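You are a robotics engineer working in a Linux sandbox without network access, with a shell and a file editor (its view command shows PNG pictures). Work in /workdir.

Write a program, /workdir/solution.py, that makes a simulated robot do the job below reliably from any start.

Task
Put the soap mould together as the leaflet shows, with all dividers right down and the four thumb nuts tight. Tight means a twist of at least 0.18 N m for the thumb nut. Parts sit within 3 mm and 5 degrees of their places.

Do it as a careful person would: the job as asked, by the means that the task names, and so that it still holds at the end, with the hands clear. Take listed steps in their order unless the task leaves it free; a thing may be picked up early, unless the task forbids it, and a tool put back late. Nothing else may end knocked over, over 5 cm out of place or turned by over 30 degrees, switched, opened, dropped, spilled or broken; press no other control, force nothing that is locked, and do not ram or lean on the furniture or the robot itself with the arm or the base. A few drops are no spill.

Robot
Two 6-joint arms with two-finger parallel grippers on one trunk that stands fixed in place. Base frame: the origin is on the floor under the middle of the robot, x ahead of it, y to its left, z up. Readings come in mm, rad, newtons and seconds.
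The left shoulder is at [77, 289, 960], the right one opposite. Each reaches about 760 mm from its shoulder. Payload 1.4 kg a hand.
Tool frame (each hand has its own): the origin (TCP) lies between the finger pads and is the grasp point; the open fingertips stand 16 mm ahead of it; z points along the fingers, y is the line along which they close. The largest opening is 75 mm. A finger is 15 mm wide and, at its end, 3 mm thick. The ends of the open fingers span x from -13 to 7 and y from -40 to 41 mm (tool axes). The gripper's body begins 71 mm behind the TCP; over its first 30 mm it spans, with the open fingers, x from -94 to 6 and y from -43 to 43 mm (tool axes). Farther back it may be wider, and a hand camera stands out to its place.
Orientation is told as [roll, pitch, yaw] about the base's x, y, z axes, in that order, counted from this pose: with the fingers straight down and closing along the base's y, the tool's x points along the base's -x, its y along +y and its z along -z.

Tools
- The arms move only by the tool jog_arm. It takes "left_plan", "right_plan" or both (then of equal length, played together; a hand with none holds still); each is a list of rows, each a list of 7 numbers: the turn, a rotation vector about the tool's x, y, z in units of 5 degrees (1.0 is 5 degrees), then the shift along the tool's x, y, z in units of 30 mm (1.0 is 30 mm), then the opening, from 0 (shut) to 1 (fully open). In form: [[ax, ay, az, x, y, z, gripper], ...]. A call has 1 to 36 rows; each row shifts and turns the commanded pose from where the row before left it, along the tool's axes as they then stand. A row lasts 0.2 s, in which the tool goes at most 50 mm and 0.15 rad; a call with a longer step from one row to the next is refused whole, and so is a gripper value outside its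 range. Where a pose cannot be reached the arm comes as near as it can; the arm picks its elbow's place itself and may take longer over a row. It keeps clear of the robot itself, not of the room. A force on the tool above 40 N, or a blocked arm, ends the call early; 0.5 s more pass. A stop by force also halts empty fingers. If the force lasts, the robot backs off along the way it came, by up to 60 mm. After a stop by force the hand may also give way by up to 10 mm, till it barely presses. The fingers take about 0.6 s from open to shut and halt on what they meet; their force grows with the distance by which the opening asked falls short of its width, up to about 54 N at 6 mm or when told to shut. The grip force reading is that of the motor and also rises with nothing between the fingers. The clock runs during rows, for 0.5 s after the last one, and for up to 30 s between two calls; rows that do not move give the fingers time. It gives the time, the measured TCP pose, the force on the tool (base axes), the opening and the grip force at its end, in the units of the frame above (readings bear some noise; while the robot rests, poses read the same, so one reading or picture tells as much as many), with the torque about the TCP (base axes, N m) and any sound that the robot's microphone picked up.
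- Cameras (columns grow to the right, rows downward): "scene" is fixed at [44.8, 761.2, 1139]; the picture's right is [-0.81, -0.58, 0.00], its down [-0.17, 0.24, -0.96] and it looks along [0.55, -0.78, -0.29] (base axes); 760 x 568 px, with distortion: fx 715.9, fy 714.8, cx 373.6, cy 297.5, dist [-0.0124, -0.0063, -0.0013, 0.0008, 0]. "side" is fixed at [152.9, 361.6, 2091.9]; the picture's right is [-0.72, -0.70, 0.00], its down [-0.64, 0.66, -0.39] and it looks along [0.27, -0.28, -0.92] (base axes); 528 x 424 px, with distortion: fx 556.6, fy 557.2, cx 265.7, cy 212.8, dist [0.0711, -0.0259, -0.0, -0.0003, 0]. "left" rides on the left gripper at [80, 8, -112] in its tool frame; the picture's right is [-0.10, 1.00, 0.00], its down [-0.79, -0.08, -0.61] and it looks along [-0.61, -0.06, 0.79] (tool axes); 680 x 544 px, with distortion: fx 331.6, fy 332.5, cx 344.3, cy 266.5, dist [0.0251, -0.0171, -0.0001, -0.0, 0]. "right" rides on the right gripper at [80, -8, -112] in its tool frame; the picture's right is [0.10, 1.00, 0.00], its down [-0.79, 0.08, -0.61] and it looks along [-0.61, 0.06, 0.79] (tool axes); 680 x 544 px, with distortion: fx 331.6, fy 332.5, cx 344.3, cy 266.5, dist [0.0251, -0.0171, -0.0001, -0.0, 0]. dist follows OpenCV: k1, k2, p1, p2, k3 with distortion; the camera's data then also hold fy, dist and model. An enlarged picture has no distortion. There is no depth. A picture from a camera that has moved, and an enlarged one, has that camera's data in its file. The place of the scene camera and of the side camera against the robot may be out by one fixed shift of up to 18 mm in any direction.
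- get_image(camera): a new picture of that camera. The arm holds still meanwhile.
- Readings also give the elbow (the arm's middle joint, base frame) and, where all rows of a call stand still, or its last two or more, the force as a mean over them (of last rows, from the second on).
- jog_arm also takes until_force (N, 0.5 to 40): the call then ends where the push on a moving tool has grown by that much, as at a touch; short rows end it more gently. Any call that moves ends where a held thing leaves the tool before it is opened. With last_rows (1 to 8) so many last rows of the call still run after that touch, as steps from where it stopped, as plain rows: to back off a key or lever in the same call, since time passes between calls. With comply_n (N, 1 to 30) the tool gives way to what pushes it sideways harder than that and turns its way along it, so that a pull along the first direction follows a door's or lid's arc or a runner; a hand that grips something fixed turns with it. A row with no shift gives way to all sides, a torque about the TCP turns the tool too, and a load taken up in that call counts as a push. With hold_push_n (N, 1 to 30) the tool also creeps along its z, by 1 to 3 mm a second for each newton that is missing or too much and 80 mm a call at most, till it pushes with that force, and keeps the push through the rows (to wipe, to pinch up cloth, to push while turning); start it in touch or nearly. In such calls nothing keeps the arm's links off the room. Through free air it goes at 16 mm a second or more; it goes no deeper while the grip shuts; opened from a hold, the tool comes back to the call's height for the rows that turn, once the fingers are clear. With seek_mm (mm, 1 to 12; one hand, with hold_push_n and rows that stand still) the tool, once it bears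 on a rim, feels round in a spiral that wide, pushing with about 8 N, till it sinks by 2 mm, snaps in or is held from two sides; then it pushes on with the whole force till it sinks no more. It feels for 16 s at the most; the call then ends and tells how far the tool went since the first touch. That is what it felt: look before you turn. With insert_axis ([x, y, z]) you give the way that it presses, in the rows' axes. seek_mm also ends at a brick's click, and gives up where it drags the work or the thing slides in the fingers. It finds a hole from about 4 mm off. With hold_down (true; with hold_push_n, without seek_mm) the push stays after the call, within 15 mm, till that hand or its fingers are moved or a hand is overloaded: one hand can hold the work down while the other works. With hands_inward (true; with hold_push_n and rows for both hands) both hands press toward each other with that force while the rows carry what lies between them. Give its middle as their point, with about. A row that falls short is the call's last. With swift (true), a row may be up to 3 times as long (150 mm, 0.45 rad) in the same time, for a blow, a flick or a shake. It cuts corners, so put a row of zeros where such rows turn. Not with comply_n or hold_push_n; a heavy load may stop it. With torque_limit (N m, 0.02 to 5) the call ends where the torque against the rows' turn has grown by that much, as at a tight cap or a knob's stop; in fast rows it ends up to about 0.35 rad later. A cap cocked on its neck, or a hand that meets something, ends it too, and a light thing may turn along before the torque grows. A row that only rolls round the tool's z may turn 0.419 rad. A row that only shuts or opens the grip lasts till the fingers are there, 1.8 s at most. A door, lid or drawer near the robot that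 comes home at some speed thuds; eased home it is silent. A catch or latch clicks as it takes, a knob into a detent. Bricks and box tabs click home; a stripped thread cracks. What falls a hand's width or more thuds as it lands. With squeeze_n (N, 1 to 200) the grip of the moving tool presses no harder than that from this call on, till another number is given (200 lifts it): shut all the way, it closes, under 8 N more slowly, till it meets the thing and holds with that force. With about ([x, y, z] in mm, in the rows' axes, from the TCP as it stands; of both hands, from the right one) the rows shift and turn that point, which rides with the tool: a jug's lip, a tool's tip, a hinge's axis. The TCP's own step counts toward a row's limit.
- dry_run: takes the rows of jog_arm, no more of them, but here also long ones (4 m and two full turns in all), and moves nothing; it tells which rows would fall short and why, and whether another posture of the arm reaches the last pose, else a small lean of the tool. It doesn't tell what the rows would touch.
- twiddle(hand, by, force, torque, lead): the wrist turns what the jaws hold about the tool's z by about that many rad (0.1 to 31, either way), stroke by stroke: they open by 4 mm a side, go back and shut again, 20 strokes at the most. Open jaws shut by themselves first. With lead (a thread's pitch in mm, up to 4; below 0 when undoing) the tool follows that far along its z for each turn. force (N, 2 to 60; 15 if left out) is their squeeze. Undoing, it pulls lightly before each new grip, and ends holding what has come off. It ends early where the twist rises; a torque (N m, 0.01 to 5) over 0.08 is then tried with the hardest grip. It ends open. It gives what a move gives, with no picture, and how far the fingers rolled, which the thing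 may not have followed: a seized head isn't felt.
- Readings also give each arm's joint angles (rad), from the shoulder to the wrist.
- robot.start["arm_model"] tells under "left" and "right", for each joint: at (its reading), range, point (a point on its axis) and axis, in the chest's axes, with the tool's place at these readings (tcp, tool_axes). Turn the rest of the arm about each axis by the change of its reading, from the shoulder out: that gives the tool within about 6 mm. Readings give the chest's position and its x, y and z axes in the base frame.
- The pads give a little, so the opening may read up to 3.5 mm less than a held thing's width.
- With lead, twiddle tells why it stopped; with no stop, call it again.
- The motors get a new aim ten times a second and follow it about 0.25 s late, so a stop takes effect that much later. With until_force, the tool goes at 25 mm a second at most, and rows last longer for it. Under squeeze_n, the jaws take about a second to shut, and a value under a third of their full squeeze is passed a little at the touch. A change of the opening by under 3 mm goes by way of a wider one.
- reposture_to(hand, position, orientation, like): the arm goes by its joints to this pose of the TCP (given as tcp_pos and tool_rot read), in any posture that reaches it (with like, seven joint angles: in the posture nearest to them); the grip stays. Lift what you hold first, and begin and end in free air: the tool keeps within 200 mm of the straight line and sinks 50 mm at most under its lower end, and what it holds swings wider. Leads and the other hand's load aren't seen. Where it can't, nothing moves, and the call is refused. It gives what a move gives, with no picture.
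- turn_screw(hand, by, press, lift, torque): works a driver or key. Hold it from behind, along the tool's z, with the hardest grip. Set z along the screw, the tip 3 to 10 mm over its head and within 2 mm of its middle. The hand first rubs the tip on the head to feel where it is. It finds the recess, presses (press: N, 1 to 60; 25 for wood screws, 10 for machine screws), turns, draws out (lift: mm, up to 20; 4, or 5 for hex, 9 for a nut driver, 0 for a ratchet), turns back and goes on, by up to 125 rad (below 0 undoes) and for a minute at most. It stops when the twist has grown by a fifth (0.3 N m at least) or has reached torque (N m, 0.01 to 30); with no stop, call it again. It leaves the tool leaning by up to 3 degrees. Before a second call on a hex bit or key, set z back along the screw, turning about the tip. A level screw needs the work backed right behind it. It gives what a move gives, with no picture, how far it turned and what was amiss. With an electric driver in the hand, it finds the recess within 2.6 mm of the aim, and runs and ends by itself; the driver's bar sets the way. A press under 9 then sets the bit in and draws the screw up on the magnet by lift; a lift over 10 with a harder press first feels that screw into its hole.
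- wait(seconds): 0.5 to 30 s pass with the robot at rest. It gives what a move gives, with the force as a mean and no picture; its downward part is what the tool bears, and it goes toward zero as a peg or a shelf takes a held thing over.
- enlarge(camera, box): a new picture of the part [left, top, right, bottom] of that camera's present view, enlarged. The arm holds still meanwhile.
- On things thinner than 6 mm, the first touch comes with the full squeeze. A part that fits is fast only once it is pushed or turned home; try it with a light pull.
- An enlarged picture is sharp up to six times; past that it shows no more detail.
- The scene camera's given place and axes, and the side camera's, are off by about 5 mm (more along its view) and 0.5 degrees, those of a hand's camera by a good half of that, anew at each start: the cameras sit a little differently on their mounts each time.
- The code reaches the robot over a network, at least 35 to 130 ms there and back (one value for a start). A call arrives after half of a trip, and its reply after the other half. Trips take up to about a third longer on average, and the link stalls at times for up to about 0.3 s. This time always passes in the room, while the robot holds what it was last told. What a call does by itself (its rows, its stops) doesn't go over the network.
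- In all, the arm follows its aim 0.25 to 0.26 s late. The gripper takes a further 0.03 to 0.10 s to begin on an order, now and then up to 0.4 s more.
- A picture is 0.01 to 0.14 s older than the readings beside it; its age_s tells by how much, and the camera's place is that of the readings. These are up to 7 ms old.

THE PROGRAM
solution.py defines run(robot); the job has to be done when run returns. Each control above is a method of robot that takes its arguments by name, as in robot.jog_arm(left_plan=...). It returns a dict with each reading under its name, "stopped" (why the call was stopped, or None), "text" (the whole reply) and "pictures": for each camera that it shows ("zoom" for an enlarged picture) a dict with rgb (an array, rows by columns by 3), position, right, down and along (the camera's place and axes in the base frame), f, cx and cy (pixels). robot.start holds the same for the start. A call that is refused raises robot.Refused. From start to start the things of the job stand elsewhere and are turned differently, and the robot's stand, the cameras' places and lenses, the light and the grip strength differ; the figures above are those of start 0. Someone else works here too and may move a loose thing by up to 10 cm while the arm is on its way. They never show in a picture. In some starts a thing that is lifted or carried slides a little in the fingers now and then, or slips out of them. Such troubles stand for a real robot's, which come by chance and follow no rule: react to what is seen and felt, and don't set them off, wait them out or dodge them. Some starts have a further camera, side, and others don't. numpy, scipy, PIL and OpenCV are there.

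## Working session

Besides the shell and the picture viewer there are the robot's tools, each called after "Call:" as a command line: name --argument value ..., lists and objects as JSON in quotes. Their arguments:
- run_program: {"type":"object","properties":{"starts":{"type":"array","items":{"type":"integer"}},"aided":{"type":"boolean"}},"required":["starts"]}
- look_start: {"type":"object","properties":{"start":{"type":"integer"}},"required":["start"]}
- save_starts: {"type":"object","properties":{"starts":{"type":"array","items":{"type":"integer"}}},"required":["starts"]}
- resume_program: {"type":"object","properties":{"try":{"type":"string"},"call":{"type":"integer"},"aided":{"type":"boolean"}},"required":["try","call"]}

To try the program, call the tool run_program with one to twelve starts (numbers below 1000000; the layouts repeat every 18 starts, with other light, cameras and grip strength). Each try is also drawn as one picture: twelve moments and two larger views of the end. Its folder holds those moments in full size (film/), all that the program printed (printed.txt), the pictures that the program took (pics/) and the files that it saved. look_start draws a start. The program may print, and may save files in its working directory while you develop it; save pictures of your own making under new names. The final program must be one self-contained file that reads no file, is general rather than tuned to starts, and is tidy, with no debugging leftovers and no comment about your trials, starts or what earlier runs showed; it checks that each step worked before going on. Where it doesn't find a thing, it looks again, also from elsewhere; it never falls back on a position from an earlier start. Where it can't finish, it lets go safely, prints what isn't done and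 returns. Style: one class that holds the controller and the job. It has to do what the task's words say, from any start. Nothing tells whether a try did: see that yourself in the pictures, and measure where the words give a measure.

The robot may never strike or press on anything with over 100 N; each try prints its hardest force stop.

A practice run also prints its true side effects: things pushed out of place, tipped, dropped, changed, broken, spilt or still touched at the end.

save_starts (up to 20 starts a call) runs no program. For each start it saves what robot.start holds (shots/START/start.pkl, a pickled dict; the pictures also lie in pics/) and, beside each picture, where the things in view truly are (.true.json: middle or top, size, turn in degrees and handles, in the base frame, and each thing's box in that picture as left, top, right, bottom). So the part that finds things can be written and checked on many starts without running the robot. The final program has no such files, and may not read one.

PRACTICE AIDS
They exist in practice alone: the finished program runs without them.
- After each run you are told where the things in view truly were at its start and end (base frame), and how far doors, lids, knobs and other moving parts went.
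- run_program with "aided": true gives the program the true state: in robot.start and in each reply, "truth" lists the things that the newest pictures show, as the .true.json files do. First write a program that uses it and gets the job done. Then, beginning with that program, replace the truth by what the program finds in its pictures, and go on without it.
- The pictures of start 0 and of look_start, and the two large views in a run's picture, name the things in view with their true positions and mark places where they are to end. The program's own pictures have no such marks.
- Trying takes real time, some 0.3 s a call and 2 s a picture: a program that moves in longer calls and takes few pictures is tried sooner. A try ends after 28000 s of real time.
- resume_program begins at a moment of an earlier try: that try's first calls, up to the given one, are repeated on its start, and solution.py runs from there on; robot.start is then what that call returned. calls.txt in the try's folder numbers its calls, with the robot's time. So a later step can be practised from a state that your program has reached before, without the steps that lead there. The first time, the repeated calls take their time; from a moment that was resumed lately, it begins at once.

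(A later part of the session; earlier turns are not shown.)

```bash
cd /workdir && cat src/20_state.py src/30_vision.py
```

```text
class Setback(Exception):
    """A step that did not go as planned."""


class MouldAssembler:
    """The controller and the job."""

    def __init__(self, robot):
        self.robot = robot
        self.cov = np.zeros((0, 0))
        self.nodes, self.parts, self.views = [], [], []
        self.left, self.right = self.arms = [self.new_arm('left', 1), self.new_arm('right', -1)]
        self.read(robot.start)
        for arm in self.arms:
            arm.aim = arm.q
        self.ground = self.new_node('table', None, frame(PIVOT), [40, 40, 0.3, 5e-4, 5e-4, 0.1])
        self.board, self.base = self.new_part('board'), self.new_part('base')
        self.kit = [self.new_part(kind) for kind, places in PLACES.items() for _ in places]

    # ------------------------------------------------------------------------ the estimate

    def new_node(self, name, parent, pose, spread, **more):
        """Adds something to the filter whose pose is kept relative to its parent."""
        at = slice(len(self.cov), len(self.cov) + len(spread))
        self.cov = block_diag(self.cov, np.diag(np.square(spread)))
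        self.nodes.append(Record(at=at, name=name, parent=parent, T=pose, **more))
        return self.nodes[-1]

    def new_arm(self, name, side):
        """An arm's errors: per joint an offset, sag, play and a passing wobble, and one shift."""
        start = self.robot.start
        tool = tool_pose(start[name + '_tcp_pos'], start[name + '_tool_rot'])
        spread = np.r_[[0.02] * 3, [0.05] * 3, [0.001, 0.003, 0.004, 0.004, 0.003, 0.001],
                       [0.002] * 6, WOBBLE, [10] * 3]
        arm = self.new_node(name, None, tool, spread, side=side, errors=np.zeros(27), q=None,
                            aim=None, opening=OPENING, slack=np.zeros(6), lag=LAG.copy(),
                            holding=None, anchored=False, tint=np.array([4.9, 0, -0.1]))
        arm.errors[7:10] = 0.001, 0.004, 0.004
        picture = start['pictures'][name]
        axes = np.array([picture['right'], picture['down'], picture['along']]).T
        mount = inverse(tool) @ frame(picture['position'], Rotation.from_matrix(axes).as_matrix())
        arm.camera = self.new_node(name + ' camera', arm, mount, [2] * 3 + [0.005] * 3,
                                   focal=picture['f'], frame=np.array(picture['rgb'].shape[1::-1]),
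                                   centre=np.array([picture['cx'], picture['cy']]))
        return arm

    def new_part(self, kind):
        self.parts.append(self.new_node(kind, self.ground, frame(), np.ones(6), shape=SHAPES[kind],
                                        known=False, place=None, done=False, evidence=0))
        return self.parts[-1]

    def read(self, reply):
        """Takes over the readings of a reply."""
        self.reply = reply
        for arm in self.arms:
            q = np.array(reply[arm.name + '_joint angles'])[JOINTS]
            tool = tool_pose(reply[arm.name + '_tcp_pos'], reply[arm.name + '_tool_rot'])
            pose, points, axes = chain(arm.side, q)
            weights = np.r_[[7.0] * 3, [1000.0] * 3]
            rows = weights[:, None] * jacobian(points, axes, pose[:3, 3])
            miss = weights * (step_between(pose, tool).reshape(2, 3) @ pose[:3, :3].T).ravel()
            q += np.linalg.solve(rows.T @ rows + np.eye(6) / 0.0015 ** 2, rows.T @ miss)
            if arm.q is not None:
                arm.slack = np.clip(arm.slack + (q - arm.q) / 0.003, -1, 1)
                self.age_wobble(arm, np.linalg.norm(q - arm.q))
            arm.q, arm.width = q, reply[arm.name + '_gripper_width']
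            self.refresh(arm)

    def age_wobble(self, arm, travel):
        keep = np.exp(-travel / 0.5)
        at = np.arange(18, 24) + arm.at.start
        arm.errors[18:24] *= keep
        self.cov[at] *= keep
        self.cov[:, at] *= keep
        self.cov[at, at] += (1 - keep ** 2) * WOBBLE ** 2

    def bend(self, arm, q, slack):
        """The matrix that turns an arm's errors into what its joints truly are off by."""
        torques = gravity_torques(*chain(arm.side, q))
        return np.hstack([np.eye(6), np.diag(torques), np.diag(slack), np.eye(6), np.zeros((6, 3))])

    def refresh(self, arm):
        bend = self.bend(arm, arm.q, arm.slack)
        arm.true_q = arm.q + bend @ arm.errors
        pose, points, axes = chain(arm.side, arm.true_q)
        shift = arm.errors[24:]
        arm.T, arm.links = shifted(pose, shift), points + shift
        arm.twist = jacobian(arm.links, axes, PIVOT) @ bend
        arm.twist[:3, 24:] = np.eye(3)

    def pose(self, node):
        return np.eye(4) if node is None else self.pose(node.parent) @ node.T

    def twist(self, node):
        """How the node's pose changes with the filter's state."""
        if node is None:
            return np.zeros((6, len(self.cov)))
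        result = self.twist(node.parent)
        if node.at is not None:
            result[:, node.at] += node.twist if node in self.arms else twist_of_step(self.pose(node))
        return result

    def attach(self, node, parent, turned=np.eye(4)):
        """Lets the node ride with another parent from now on, perhaps with other axes."""
        pose = self.pose(node) @ turned
        change = np.eye(len(self.cov))
        change[node.at] = np.linalg.solve(twist_of_step(pose), self.twist(node) - self.twist(parent))
        self.cov = change @ self.cov @ change.T
        node.parent, node.T = parent, inverse(self.pose(parent)) @ pose

    def put(self, node, parent, pose, spread):
        """Forgets all about the node and starts over from this pose."""
        self.cov[node.at] = 0
        self.cov[:, node.at] = 0
        node.parent, node.T = parent, inverse(self.pose(parent)) @ pose
        self.loosen(node, spread)

    def loosen(self, node, spread):
        self.cov[node.at, node.at] += np.diag(np.square(spread))

    def snapshot(self):
        return self.cov.copy(), [(node, node.errors if node in self.arms else node.T)
                                 for node in self.nodes]

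    def restore(self, snapshot, change=None):
        """Returns to a snapshot, with its state changed by the given vector."""
        self.cov = snapshot[0].copy()
        change = np.zeros(len(self.cov)) if change is None else change
        for node, value in snapshot[1]:
            if node in self.arms:
                node.errors = value + change[node.at]
                self.refresh(node)
            else:
                node.T = stepped(value, change[node.at])

    def impose(self, node, reference, wanted, spread):
        """Tells the filter that the node lies at this pose on the reference, within the spread."""
        pose = self.pose(node)
        rows = np.linalg.solve(twist_of_step(pose), self.twist(node) - self.twist(reference))
        gain = self.cov @ rows.T @ np.linalg.inv(rows @ self.cov @ rows.T + np.diag(np.square(spread)))
        self.restore(self.snapshot(), gain @ step_between(pose, self.pose(reference) @ wanted))
        self.cov -= gain @ rows @ self.cov

    def relative(self, node, reference):
        return inverse(self.pose(reference)) @ self.pose(node)

    # ------------------------------------------------------------------------ seeing

    def photograph(self, arm, points=None):
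        """A picture by the hand's camera, enlarged to the given points."""
        camera = arm.camera
        middle, half = camera.frame / 2, camera.frame / 2
        if points is not None:
            spots = pixels(camera, carry(inverse(self.pose(camera)), points))
            low, high = np.clip([spots.min(0) - 22, spots.max(0) + 22], 0, camera.frame)
            half = half * np.clip(((high - low) / camera.frame).max(), 0.25, 1)
            middle = np.clip((low + high) / 2, half, camera.frame - half)
        box = [int(round(edge)) for edge in (*(middle - half), *(middle + half))]
        picture = self.robot.enlarge(camera=arm.name, box=box)['pictures']['zoom']
        return self.new_view(arm, picture)

    def new_view(self, arm, picture):
        rgb = np.ascontiguousarray(picture['rgb'], np.uint8)
        view = Record(node=arm.camera, arm=arm, focal=picture['f'], tint=arm.tint, rgb=rgb,
                      centre=np.array([picture['cx'], picture['cy']]), chances=None,
                      smooth=cv2.GaussianBlur(rgb.astype(np.float32), (0, 0), 0.8))
        view.blocked = np.zeros(rgb.shape[:2], np.uint8)
        for each in self.arms:
            pieces = [carry(each.T, piece) for piece in self.hand_pieces(each.width, each is not arm)]
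            if each is not arm:
                ball = corners((-38, -38, -38), (38, 38, 38))
                pieces += [np.vstack([ball + a, ball + b])
                           for a, b in zip(each.links[1:4], each.links[2:5])]
            self.paint(view.blocked, view, pieces)
        rim = 2 * int(view.focal / 90) + 1
        view.blocked = cv2.dilate(view.blocked, np.ones((rim, rim), np.uint8))
        return view

    @staticmethod
    def hand_pieces(width, whole=True):
        fingers = [(piece + width / 2 * Y) * [1, way, 1] for piece in FINGER for way in (1, -1)]
        return fingers + [PALM] + [MOTOR, CAMERA] * whole

    def paint(self, mask, view, pieces):
        """Marks where convex pieces lie in a view."""
        to_camera = inverse(self.pose(view.node))
        for piece in pieces:
            points = carry(to_camera, piece)
            if points[:, 2].min() > 10:
                cv2.fillConvexPoly(mask, cv2.convexHull(pixels(view, points).astype(np.int32)), 1)

    def in_sight(self, view, points, solids):
        """The indices of the points that the view shows, and all points' pixels."""
        camera = self.pose(view.node)
        local = carry(inverse(camera), points)
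        spots = pixels(view, local)
        limit = np.array(view.blocked.shape[::-1]) - 5
        shown = np.flatnonzero((local[:, 2] > 20) & np.all((spots > 4) & (spots < limit), 1))
        shown = shown[view.blocked[spots[shown, 1].astype(int), spots[shown, 0].astype(int)] == 0]
        if len(shown):
            shown = shown[~hidden(points[shown], camera[:3, 3], solids)]
        return shown, spots

    def solids(self, *more):
        parts = [part for part in self.parts if part.known or part in more]
        return [(self.pose(part), part.shape.boxes) for part in parts]

    def edges_in(self, view, part, solids):
        """The part's edge samples that the view should show."""
        shape, pose, camera = part.shape, self.pose(part), self.pose(view.node)
        points, outward, outline, crease = contour(shape, carry(inverse(pose), camera[:3, 3]))
        index = np.flatnonzero(outline | crease)
        index = index[self.in_sight(view, carry(pose, points[index]), solids)[0]]
        if len(index) < 4:
            return None
        to_camera = inverse(camera) @ pose
        spots, ahead, outside = (pixels(view, carry(to_camera, points[index] + 0.1 * offset))
                                 for offset in (0, shape.along[index], outward[index]))
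        tangents = unit(ahead - spots)
        normals = tangents[:, ::-1] * [1, -1]
        normals *= np.where(((outside - spots) * normals).sum(1) < 0, -1, 1)[:, None]
        bold = (outline | shape.mark)[index]
        underside = np.minimum(shape.first @ pose[2, :3], shape.second @ pose[2, :3])[index] < -0.7
        return Record(view=view, part=part, points=points[index], spots=spots, tangents=tangents,
                      normals=normals, colours=shape.colours[index], bold=bold,
                      trust=np.where(bold & ~underside, 1, 0.3), detail=shape.detail[index])

    def misfit(self, edges, lines):
        """How far (px) the samples lie from the given lines, and its slope against a twist."""
        camera = self.pose(edges.view.node)
        world = carry(self.pose(edges.part), edges.points)
        local = carry(inverse(camera), world)
        slope = np.c_[edges.normals, -(edges.normals * local[:, :2]).sum(1) / local[:, 2]]
        slope = slope * (edges.view.focal / local[:, 2:]) @ camera[:3, :3].T
        miss = lines - (pixels(edges.view, local) * edges.normals).sum(1)
        return miss, np.c_[slope, np.cross(world - PIVOT, slope)]

    def doubt(self, edges):
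        """How far (px) the filter expects the samples to be off."""
        rows = self.misfit(edges, 0)[1] @ (self.twist(edges.part) - self.twist(edges.view.node))
        return np.sqrt(np.percentile((rows @ self.cov * rows).sum(1), 75))

    @staticmethod
    def trace(edges, width):
        """Looks across each sample for the picture's likeliest edge within about width px."""
        span = int(2.3 * width) + 4
        across = np.arange(-span, span + 1)[None, :, None] * edges.normals[:, None]
        profile = sum(sample(edges.view.smooth, (edges.spots + way * edges.tangents)[:, None] + across)
                      for way in (-1.5, 0, 1.5)) / 3
        slope = (profile[:, 2:] - profile[:, :-2]) / 2
        slope *= 130 / (profile[:, 1:-1].mean(2, keepdims=True) + 40)
        strength = np.sqrt(slope.mean(2) ** 2 + 6 * slope.var(2))
        alike = likeness(colour_features(profile) - edges.view.tint, edges.colours[:, None], 2)
        inside, outside = alike[:, :-4], alike[:, 4:]
        before, here, after = strength[:, :-2], strength[:, 1:-1], strength[:, 2:]
        offsets = np.arange(-span + 2, span - 1)
        merit = np.sqrt(np.minimum(here, 25)) * np.exp(-0.5 * (offsets / width) ** 2)
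        merit *= (0.1 + inside * (1 - 0.7 * outside * edges.bold[:, None]))
        merit *= (here >= before) & (here > after) & (here > 1.3)
        best = np.arange(len(merit)), merit.argmax(1)
        curve = np.minimum(before[best] - 2 * here[best] + after[best], -1e-6)
        edges.offsets = offsets[best[1]] + np.clip(0.5 * (before[best] - after[best]) / curve, -1, 1)
        edges.lines = (edges.spots * edges.normals).sum(1) + edges.offsets
        edges.strength = np.minimum(1, here[best] / 7) * (merit[best] > 0)
        edges.alike = inside[best]
        edges.weights = edges.strength * edges.trust * np.minimum(1, 0.25 + 2 * edges.alike)
        edges.width = width

    def fit(self, views, parts, narrowing=0.6):
        """Refines the whole estimate by the parts' edges in the views; returns those edges."""
        start, total = self.snapshot(), np.zeros(len(self.cov))
        pairs = [(view, part, None) for view in views for part in parts]
        while True:
            solids, found = self.solids(*parts), []
            for view, part, width in pairs:
                edges = self.edges_in(view, part, solids)
                if edges is not None:
                    width = width or np.clip(2 * self.doubt(edges), 2.5, 24)
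                    self.trace(edges, width)
                    edges.chain = self.twist(part) - self.twist(view.node)
                    found.append(edges)
            for _ in range(2):
                information, pull = np.zeros_like(self.cov), np.zeros(len(total))
                for edges in found:
                    miss, slope = self.misfit(edges, edges.lines)
                    scale = 0.55 * edges.width
                    weights = edges.weights / (1 + (miss / scale) ** 2) ** 2 / (2.2 * scale) ** 2
                    information += edges.chain.T @ (slope.T * weights @ slope) @ edges.chain
                    pull += edges.chain.T @ (slope.T @ (weights * miss))
                spread = np.linalg.solve(np.eye(len(total)) + self.cov @ information, self.cov)
                total = spread @ (pull + information @ total)
                self.restore(start, total)
            if all(edges.width <= 1.2 for edges in found):
                break
            pairs = [(edges.view, edges.part, max(1.2, narrowing * edges.width)) for edges in found]
        self.cov = (spread + spread.T) / 2
        return found

    def marks(self, edges):
        """How well the picture confirms each sample, from 0 to 1."""
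        miss = self.misfit(edges, edges.lines)[0] / (0.8 + edges.view.focal / 700)
        return (np.exp(-0.5 * miss ** 2) * np.minimum(1, 2.5 * edges.strength)
                * np.minimum(1, 0.3 + 4 * edges.alike))

    def agreement(self, found, part):
        """The share of the part's edges that the pictures confirm, and their number of samples."""
        found = [edges for edges in found if edges.part is part]
        count = sum(edges.trust.sum() for edges in found)
        return float(sum(edges.trust @ self.marks(edges) for edges in found) / max(count, 1)), int(count)

    def weigh_flip(self, view, part):
        """Turns a part over if the pictures so far speak for its other side."""
        pose = part.T
        for part.T, sign in ((pose @ part.shape.flip, -1), (pose, 1)):
            edges = self.edges_in(view, part, self.solids())
            if edges is not None:
                self.trace(edges, 1.5)
                part.evidence += sign * (edges.trust * (self.marks(edges) - 0.45))[edges.detail].sum()
        if part.evidence < 0:
            self.attach(part, part.parent, part.shape.flip)
            part.evidence = -part.evidence
            self.note('flipped', part, part.evidence)

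    def note_tint(self, view):
        """Takes the board's colour in the view as the reference for all other colours."""
        if self.board.known:
            grid = carry(self.pose(self.board), np.mgrid[-420:421:12, -130:131:12, 0:1].reshape(3, -1).T)
        else:
            grid = np.mgrid[-80:61:8, -300:301:8, 0:1].reshape(3, -1).T - PLATE * Z
            grid = grid + self.pose(self.base)[:3, 3]
        shown, spots = self.in_sight(view, grid, self.solids())
        if len(shown) > 40:
            features = colour_features(sample(view.smooth, spots[None, shown]))[0]
            features = features[np.all(abs(features - view.tint) < (0.7, 0.15, 0.15), 1)]
            if len(features) > 0.4 * len(shown):
                view.tint = view.arm.tint = np.median(features, 0)
                view.chances = None

    def keep(self, view):
        """Gives a view its own place in the filter, so that it can be searched later."""
        view.node = self.new_node('view', view.node, frame(), np.zeros(6))
        self.attach(view.node, self.ground)
        return view

    def drop_views(self):
        kept = [node for node in self.nodes if node.name != 'view']
        self.nodes, self.cov = kept, self.cov[:kept[-1].at.stop, :kept[-1].at.stop]
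```

```bash
cd /workdir && cat src/40_finding.py src/50_motion.py src/60_survey.py
```

```text
    # ------------------------------------------------------------------------ finding

    def floor(self, points, below=None):
        """The height of the table, the board or the base under each point."""
        points = np.atleast_2d(points)
        heights = np.full(len(points), TABLE)
        for part in (self.board, self.base):
            if part is below:
                break
            if part.known:
                pose = self.pose(part)
                local = (points[:, :2] - pose[:2, 3]) @ pose[:2, :2]
                heights[np.all(abs(local) < part.shape.size[:2] / 2, 1)] = pose[2, 3]
        return heights

    @staticmethod
    def chances(view):
        """Each pixel's chance of showing each class of colour."""
        if view.chances is None:
            features = colour_features(view.smooth) - view.tint.astype(np.float32)
            alike = np.stack([likeness(features, k) ** 1.5 for k in range(len(CLASSES))])
            view.chances = alike / (alike.sum(0) + 0.01)
        return view.chances

    def plan_of(self, views, images, height):
        """The mean of the views' images on a level plane, seen from above, without known parts."""
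        total, seen = np.zeros((2, *PLAN_CELLS), np.float32)
        for view, image in zip(views, images):
            blocked = view.blocked.copy()
            self.paint(blocked, view, [carry(self.pose(part), part.shape.corners)
                                       for part in self.kit if part.known])
            to_camera = inverse(self.pose(view.node))
            plane = np.c_[CELL * to_camera[:3, 1], CELL * to_camera[:3, 0],
                          carry(to_camera, [*PLAN_CORNER, height])]
            lens = np.array([[view.focal, 0, view.centre[0]], [0, view.focal, view.centre[1]], Z])
            free = (blocked == 0).astype(np.float32)
            warped = cv2.warpPerspective(np.dstack([image * free, free]), lens @ plane, PLAN_CELLS[::-1],
                                         flags=cv2.INTER_LINEAR | cv2.WARP_INVERSE_MAP)
            x, y = np.ogrid[:PLAN_CELLS[0], :PLAN_CELLS[1]]
            depth = plane[2, 0] * y + plane[2, 1] * x + plane[2, 2]
            weight = (depth > 30) * np.minimum(1, (300 / np.maximum(depth, 1)) ** 2)
            total += warped[..., 0] * weight
            seen += warped[..., 1] * weight
        return total / (seen + 0.05)

    def guess_base(self, view):
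        """Where a view most likely shows a pale sheet in a frame of pine."""
        features = colour_features(view.smooth) - view.tint.astype(np.float32)
        warmth = np.clip((features[..., 1] - features[..., 2] - 0.25) / 0.2, 0, 1)
        pine, pale = (self.plan_of([view], [tone * np.clip((features[..., 0] - least) / 0.4, 0, 1)],
                                   BOARD + PLATE) for tone, least in ((warmth, -0.6), (1 - warmth, 0)))
        angles, scores = np.radians(np.arange(0, 180, 5)), []
        for angle in angles:
            sheet, plate, around = (footprint(*size, angle, 76)
                                    for size in ((218, 107), (280, 200), (320, 240)))
            border = correlate(pine - pale, plate - sheet) - correlate(pine, around - plate)
            scores.append(np.minimum(border, 1.5 * correlate(pale - pine, sheet)))
        _, x, y, angle = peaks(np.array(scores), angles, 1, (1, 1))[0]
        if self.base.known:
            angle = heading(self.pose(self.base)) + wrapped(angle - heading(self.pose(self.base)), np.pi)
        return frame((x, y, BOARD + PLATE), turn(Z, angle))

    def find_base(self, view):
        """Anchors a view on the base, however far the wrist is off; tells whether that worked."""
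        base, arm, before, tint, trials = self.base, view.arm, self.snapshot(), view.tint, []
        for tilt in itertools.product((0, -0.06, 0.06), repeat=2):
            guess = np.zeros(len(self.cov))
            guess[arm.at][3:5] = tilt
            self.restore(before, guess)
            view.tint, known = tint, base.known
            pose = self.guess_base(view)
            if not known:
                self.put(base, self.ground, pose, [2, 2, 0.3, 0.001, 0.001, 0.02])
            self.impose(base, view.node, inverse(self.pose(view.node)) @ pose, [7, 7, 30, 0.2, 0.2, 0.05])
            base.known = True
            self.note_tint(view)
            share, count = self.agreement(self.fit([view], [base], 0.8), base)
            trials.append((share * min(1, count / 150), self.snapshot(), view.tint))
            base.known = known
            if trials[-1][0] > 0.85:
                break
        share, after, found_tint = max(trials, key=lambda trial: trial[0])
        found = share > 0.72
        self.restore(after if found else before)
        view.tint = arm.tint = found_tint if found else tint
        base.known |= found
        return found

    def find_board(self, views):
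        """Finds the board by its rim; that also tells the arms' errors far from the base."""
        grey, pale = (self.plan_of(views, [self.chances(view)[CLASSES.index(name)] for view in views],
                                   BOARD) for name in ('board', 'table'))
        angles, scores = np.radians(np.arange(-98, -81, 1.0)), []
        for angle in angles:
            inner, board, around = (footprint(860 + rim, 280 + rim, angle, 196) for rim in (-50, 0, 50))
            scores.append(correlate(grey - pale, board - inner) + correlate(pale - grey, around - board))
        _, x, y, angle = peaks(np.array(scores), angles, 1, (1, 1))[0]
        before = self.snapshot()
        self.put(self.board, self.ground, frame((x, y, BOARD), turn(Z, angle)),
                 [6, 4, 0.3, 0.001, 0.001, 0.01])
        found = self.fit(views, [self.board, self.base])
        self.board.known = self.agreement(found, self.board)[0] > 0.5
        if not self.board.known:
            self.restore(before)

    def unexplained(self, view, colour):
        """Each pixel's chance of showing something of this colour other than base and pegs."""
        covered = np.zeros_like(view.blocked)
        if colour in ('pine', 'white'):
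            self.paint(covered, view, [carry(self.pose(self.base), self.base.shape.corners)])
        return self.chances(view)[CLASSES.index(colour)] * (1 - np.float32(0.6) * covered)

    def guesses(self, kind, views):
        """Likely poses of parts of a kind, best first, each with its look-alike."""
        shape, found = SHAPES[kind], []
        images = [self.unexplained(view, shape.colour) for view in views]
        for lying in (0, 1) if kind != 'nut' else (0,):
            length, width, height = shape.size[[0, 1 + lying, 2 - lying]]
            low, high = (self.plan_of(views, images, BOARD - 3 + share * height)
                         for share in (0.4, 0.85))
            solid = np.sqrt(low * high)
            angles = np.radians(np.arange(0, 180, 2.5 if kind != 'nut' else 180))
            radius, scores = int(length / 2 / CELL) + 22, []
            for angle in angles:
                body, near, around = (footprint(length + rim, width + more * rim, angle, radius)
                                      for rim, more in ((-2, 0.5), (6, 3), (24, 1.5)))
                scores.append(correlate(solid, body) - correlate(solid, np.maximum(around - near, 0)))
            for score, x, y, angle in peaks(np.array(scores), angles, 4, (length, width + 24)):
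                centre = (x, y, self.floor([x, y])[0] + height / 2)
                rolls = (lying * np.pi / 2, lying * np.pi / 2 + np.pi)
                found.append((score - 0.1 * lying,
                              [frame(centre, turn(Z, angle) @ turn(X, roll)) for roll in rolls]))
        return sorted(found, key=lambda guess: -guess[0])

    def merit(self, found, part):
        """How well the pictures bear a part out, by its edges and by its colour within and around."""
        inside, outside = [], []
        for edges in found:
            if edges.part is part:
                image = self.unexplained(edges.view, part.shape.colour)
                own = edges.bold & (edges.colours == CLASSES.index(part.shape.colour))
                mask = np.zeros_like(edges.view.blocked)
                self.paint(mask, edges.view, [carry(self.pose(part), part.shape.corners)])
                spots = edges.spots[own] + 4 * edges.normals[own]
                if own.any():
                    beyond = sample(mask, spots[None])[0] == 0
                    outside += list(sample(image, spots[None])[0][beyond])
                    inside += list(sample(image, (edges.spots - 2.5 * edges.normals)[None, own])[0])
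        share, count = self.agreement(found, part)
        return (share + np.mean(inside) - np.mean(outside or [0])) / 2 if count > 15 and inside else 0

    def trial(self, part, views, pose, spread):
        """Fits the part from this pose without keeping anything; gives the merit and the pose."""
        before = self.snapshot()
        self.put(part, self.ground, pose, spread)
        solids = self.solids(part)
        shown = [(self.edges_in(view, part, solids), view) for view in views]
        shown = [(len(edges.spots) * np.ptp(edges.spots, axis=0).max(), view)
                 for edges, view in shown if edges is not None]
        found = self.fit([view for _, view in sorted(shown, key=lambda pair: -pair[0])[:3]], [part])
        result = Record(merit=self.merit(found, part), T=part.T)
        self.restore(before)
        return result

    def find_part(self, part, views):
        """Searches the views for a part whose place isn't known."""
        spread = [3, 3, 3, 0.1, 0.1, 0.001] if part.name == 'nut' else [5, 3, 3, 0.12, 0.02, 0.025]
        trials = []
        for score, poses in self.guesses(part.name, views)[:4]:
            if score > 0.12 and all(trial.merit < 0.72 for trial in trials):
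                trials += [self.trial(part, views, pose, spread) for pose in poses]
        best = max(trials, key=lambda trial: trial.merit, default=None)
        if best and best.merit > 0.45:
            self.put(part, self.ground, self.pose(self.ground) @ best.T, np.multiply(spread, 0.6))
            part.known, part.evidence = True, 0
            self.note('found', part, round(best.merit, 2))

    # ------------------------------------------------------------------------ moving

    def joints(self, arm, pose):
        """The joint readings at which the hand truly has this pose."""
        q = joints_for(arm.side, shifted(pose, -arm.errors[24:]))
        q = q - self.bend(arm, q, arm.slack) @ arm.errors
        if not np.all((q > LOWEST) & (q < HIGHEST)):
            raise Setback('a pose is out of the reach of the %s arm' % arm.name)
        return q

    def strain(self, arm, *tools):
        """How near poses, or arrays of them, bring the arm to its limits; infinite beyond."""
        q = joints_for(arm.side, shifted(np.array(tools), -arm.errors[24:])) - (arm.true_q - arm.q)
        margin = np.minimum(q - LOWEST, HIGHEST - q).min((0, -1))
        return np.where(margin > 0.07, 6 * np.maximum(0, 0.3 - margin), np.inf)

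    def send(self, aims, **options):
        """Plays joint aims, given for one arm or both, as rows; raises Setback at a stop."""
        rows, longest = {arm: [] for arm in aims}, np.array([44, 0.135]) * (3 if 'swift' in options else 1)
        for targets in zip(*aims.values()):
            steps = [step_between(chain(arm.side, arm.aim)[0], chain(arm.side, target)[0])
                     for arm, target in zip(aims, targets)]
            count = 1 + int((np.linalg.norm(np.reshape(steps, (-1, 2, 3)), axis=2) / longest).max())
            for arm, target in zip(aims, targets):
                poses = [chain(arm.side, q)[0] for q in np.linspace(arm.aim, target, count + 1)]
                for step in map(step_between, poses, poses[1:]):
                    rows[arm].append([*(np.degrees(step[3:]) / 5).tolist(), *(step[:3] / 30).tolist(),
                                      float(arm.opening / OPENING)])
                arm.aim = target
        for first in range(0, len(rows[arm]), 36):
            self.read(self.robot.jog_arm(**{arm.name + '_plan': rows[arm][first:first + 36]
                                            for arm in aims}, **options))
            if self.reply['stopped']:
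                reason = self.reply['stopped']
                for arm in aims:
                    self.regain(arm)
                raise Setback('the arm was stopped: ' + reason)

    @staticmethod
    def slack_aim(arm):
        """The aim at which the arm stays where it is and pushes nowhere."""
        return arm.q + arm.lag.mean(0) * friction_scale(arm.side, arm.q)

    def regain(self, arm):
        """Sets the arm's aim anew after a call that left it unknown."""
        aim = self.slack_aim(arm)
        pose = chain(arm.side, aim)[0]
        angles = Rotation.from_matrix(pose[:3, :3] @ DOWN).as_euler('xyz')
        try:
            self.read(self.robot.reposture_to(hand=arm.name, position=pose[:3, 3].tolist(),
                                              orientation=angles.tolist()))
        except self.robot.Refused as refusal:
            print('regain refused', refusal)
        arm.aim = aim

    def bias(self, arm, force=np.zeros(3), point=None):
        """What the aims must lead by to bear the load and to push with a force at a point."""
        pose, points, axes = chain(arm.side, arm.q)
        if arm.holding:
            point = carry(pose, arm.holding.T[:3, 3]) if point is None else point
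            force = force + WEIGHTS[arm.holding.name] * Z
        torques = jacobian(points, axes, pose[:3, 3] if point is None else point)[:3].T @ force
        return torques / STIFFNESS

    def lead(self, arm, path, force):
        """The aims that make the joints follow a path in spite of their friction."""
        anchor, lag, aims = arm.q, arm.lag.mean(0), []
        for q in path:
            moved = abs(q - anchor) > 4e-4
            lag = np.where(moved, np.where(q > anchor, *arm.lag), lag)
            anchor = np.where(moved, q, anchor)
            aims.append(q + lag * friction_scale(arm.side, q))
        return np.array(aims) + self.bias(arm, force)

    def follow(self, paths, learn=0.0, force=np.zeros(3), rest=1, **options):
        """Takes one arm or both along paths of joint readings; learns their lag in free air."""
        starts, count = {arm: arm.q for arm in paths}, max(map(len, paths.values()))
        self.send({arm: self.lead(arm, [*path, *[path[-1]] * (count - len(path) + rest)], force)
                   for arm, path in paths.items()}, **options)
        for arm, path in paths.items():
            last = path[-1] - path[len(path) // 2]
            sure = (abs(last) > 0.003) & (np.sign(last) * (arm.q - starts[arm]) > 0.004)
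            change = np.where(sure, np.clip(path[-1] - arm.q, -0.015, 0.015), 0)
            self.note('follow', arm, path, starts[arm], learn)
            arm.lag = np.clip(arm.lag + learn * change * [last > 0, last < 0], LAG - 0.016, LAG + 0.016)

    def straight(self, arm, goal, speed):
        """The joint path for a straight way at a top speed in mm a row."""
        step = step_between(arm.T, goal)
        length = max(np.linalg.norm(step[:3]), 250 * np.linalg.norm(step[3:]))
        return [self.joints(arm, between(arm.T, goal, share)) for share in eased(1.5 * length / speed)]

    def line(self, arm, goal, speed=10, **options):
        self.follow({arm: self.straight(arm, goal, speed)}, **options)

    def grip(self, arm, opening, squeeze=None):
        """Works the fingers while the arm rests slack where it is."""
        arm.opening = opening
        self.send({arm: [self.slack_aim(arm)] * 2}, **({'squeeze_n': squeeze} if squeeze else {}))

    # ------------------------------------------------------------------------ keeping clear

    def obstacles(self, arm, without=(), other_arm=True):
        """Points on everything that this arm has to keep clear of."""
        clouds = [carry(self.pose(part), part.shape.skin) for part in self.parts
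                  if part.known and part is not arm.holding and part not in without]
        if self.board.known:
            clouds.append(carry(self.pose(self.board), LEAFLET))
        if not other_arm:
            return np.vstack(clouds)
        other = self.other(arm)
        ball = 45 * unit(corners((-1, -1, -1), (1, 1, 1)))
        clouds += [carry(other.T, box_skin(piece.min(0) - 15, piece.max(0) + 15, 20))
                   for piece in self.hand_pieces(other.width)]
        clouds += [centre + ball for centre in np.linspace(other.links[2:4], other.links[3:5], 8).reshape(-1, 3)]
        return np.vstack(clouds)

    def clearance(self, pose, width, cloud, load=None):
        """The gap between a hand, with a load given as (shape, pose in the hand), and the room."""
        local = carry(inverse(pose), cloud)
        gaps, outline = [hand_gap(local, width)], np.vstack(self.hand_pieces(width))
        if load:
            gaps.append(box_distance(carry(inverse(load[1]), local), load[0].bounds[None]))
            outline = np.vstack([outline, carry(load[1], load[0].corners)])
        outline = carry(pose, outline)
        gaps.append((outline[:, 2] - self.floor(outline)).min())
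        if self.board.known:
            gaps.append(WALL - carry(inverse(self.pose(self.board)), outline)[:, 0].max())
        return min(gaps)

    def hand_at(self, arm, q):
        return shifted(chain(arm.side, q + arm.true_q - arm.q)[0], arm.errors[24:])

    def route(self, arm, goal):
        """A joint path to these readings, raised as far as it takes to pass over everything."""
        cloud, width = self.obstacles(arm), max(arm.width, arm.opening)
        load = arm.holding and (arm.holding.shape, arm.holding.T)
        raising, routes = np.array([0, -1, 0, 1, 0, 0]), []
        ends = [self.hand_at(arm, q) for q in (arm.q, goal)]
        least = [min(18, self.clearance(pose, width, cloud, load) - 2) for pose in ends]
        for lifts in sorted(itertools.product((0, 0.1, 0.2, 0.35), repeat=2), key=sum):
            stops = np.clip([arm.q, arm.q + lifts[0] * raising, goal + lifts[1] * raising, goal],
                            LOWEST + 0.02, HIGHEST - 0.02)
            lengths = [1e-3 + np.linalg.norm((b - a) * [420, 420, 330, 260, 240, 240]) for a, b in zip(stops, stops[1:])]
            marks = np.r_[0, np.cumsum(lengths)]
            shares = eased(1.5 * marks[-1] / 42 + 1) * marks[-1]
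            path = np.array([np.interp(shares, marks, column) for column in stops.T]).T
            worst = 99
            for share in np.arange(10, marks[-1], 18):
                pose = self.hand_at(arm, np.array([np.interp(share, marks, column) for column in stops.T]))
                needed = min(18, least[0] + share / 6, least[1] + (marks[-1] - share) / 6)
                worst = min(worst, self.clearance(pose, width, cloud, load) - needed)
                if worst < -6:
                    break
            if worst >= 0:
                return path
            routes.append((worst, path))
        worst, path = max(routes, key=lambda route: route[0])
        if worst < -6:
            raise Setback('there is no free way for the %s arm' % arm.name)
        return path

    def travel(self, arm, pose):
        self.follow({arm: self.route(arm, self.joints(arm, pose))})

    def travel_both(self, goals):
        """Moves both arms at once to joint readings high above the work."""
        self.follow({arm: self.route(arm, goal) for arm, goal in goals.items()})

    def other(self, arm):
        return self.left if arm is self.right else self.right
    # ------------------------------------------------------------------------ looking

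    def look(self, arm, points=None, parts=None):
        """Takes a picture and refines the estimate by it; notes how well each part is borne out."""
        view = self.photograph(arm, points)
        self.note_tint(view)
        parts, before = [part for part in parts or self.parts if part.known], self.snapshot()

        def attempt(fitted, shaken):
            self.restore(before)
            for node in shaken:
                self.loosen(node, [4, 4, 3, 0.04, 0.04, 0.03] if node in self.kit else [4, 4, 0, 0, 0, 0.015])
            found = self.fit([view], fitted)
            seen = {part: self.agreement(found, part) for part in fitted}
            return sum(share * count for share, count in seen.values()), seen, self.snapshot()

        total, seen, after = attempt(parts, [])
        poor = [part for part, (share, count) in seen.items() if share < 0.72 and count > 20]
        if poor:
            second = attempt(parts, poor + [self.ground])
            if second[0] > total + 0.08 * min(seen[part][1] for part in poor) + 0.01 * total:
                self.note('shaken', *poor)
                total, seen, after = second
        self.restore(after)
        sound = [part for part, (share, count) in seen.items() if share > 0.45 or count < 12]
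        if len(sound) < len(parts):
            attempt(sound, [])
        for part in sound:
            if part in self.kit and not part.done and seen[part][0] > 0.6 and abs(part.evidence) < 40:
                self.weigh_flip(view, part)
        view.seen = seen
        self.note('look', arm, view)
        return view

    def survey(self, outlooks):
        """Looks over the table with both hands and searches for all that isn't known."""
        views = []
        for index in outlooks:
            for arm in self.arms:
                arm.opening = 0
            self.travel_both({arm: OUTLOOKS[index] for arm in self.arms})
            for arm in self.arms:
                if arm.anchored:
                    views.append(self.keep(self.look(arm)))
                else:
                    view = self.photograph(arm)
                    arm.anchored = self.find_base(view)
                    views += [self.keep(view)] if arm.anchored else []
            if len(views) > 3 and not self.board.known:
                self.find_board(views)
                for view in views:
                    self.note_tint(view)
        for part in sorted(self.kit, key=lambda part: SEARCH_ORDER.index(part.name)):
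            if not part.known and self.board.known:
                self.find_part(part, views)
                for view in views * part.known:
                    self.fit([view], [part])
                    self.weigh_flip(view, part)
        self.drop_views()
        return views

    def park(self, *arms):
        arms = [arm for arm in arms if abs(arm.q - PARKED).max() > 0.1]
        if arms:
            self.travel_both({arm: PARKED for arm in arms})
```

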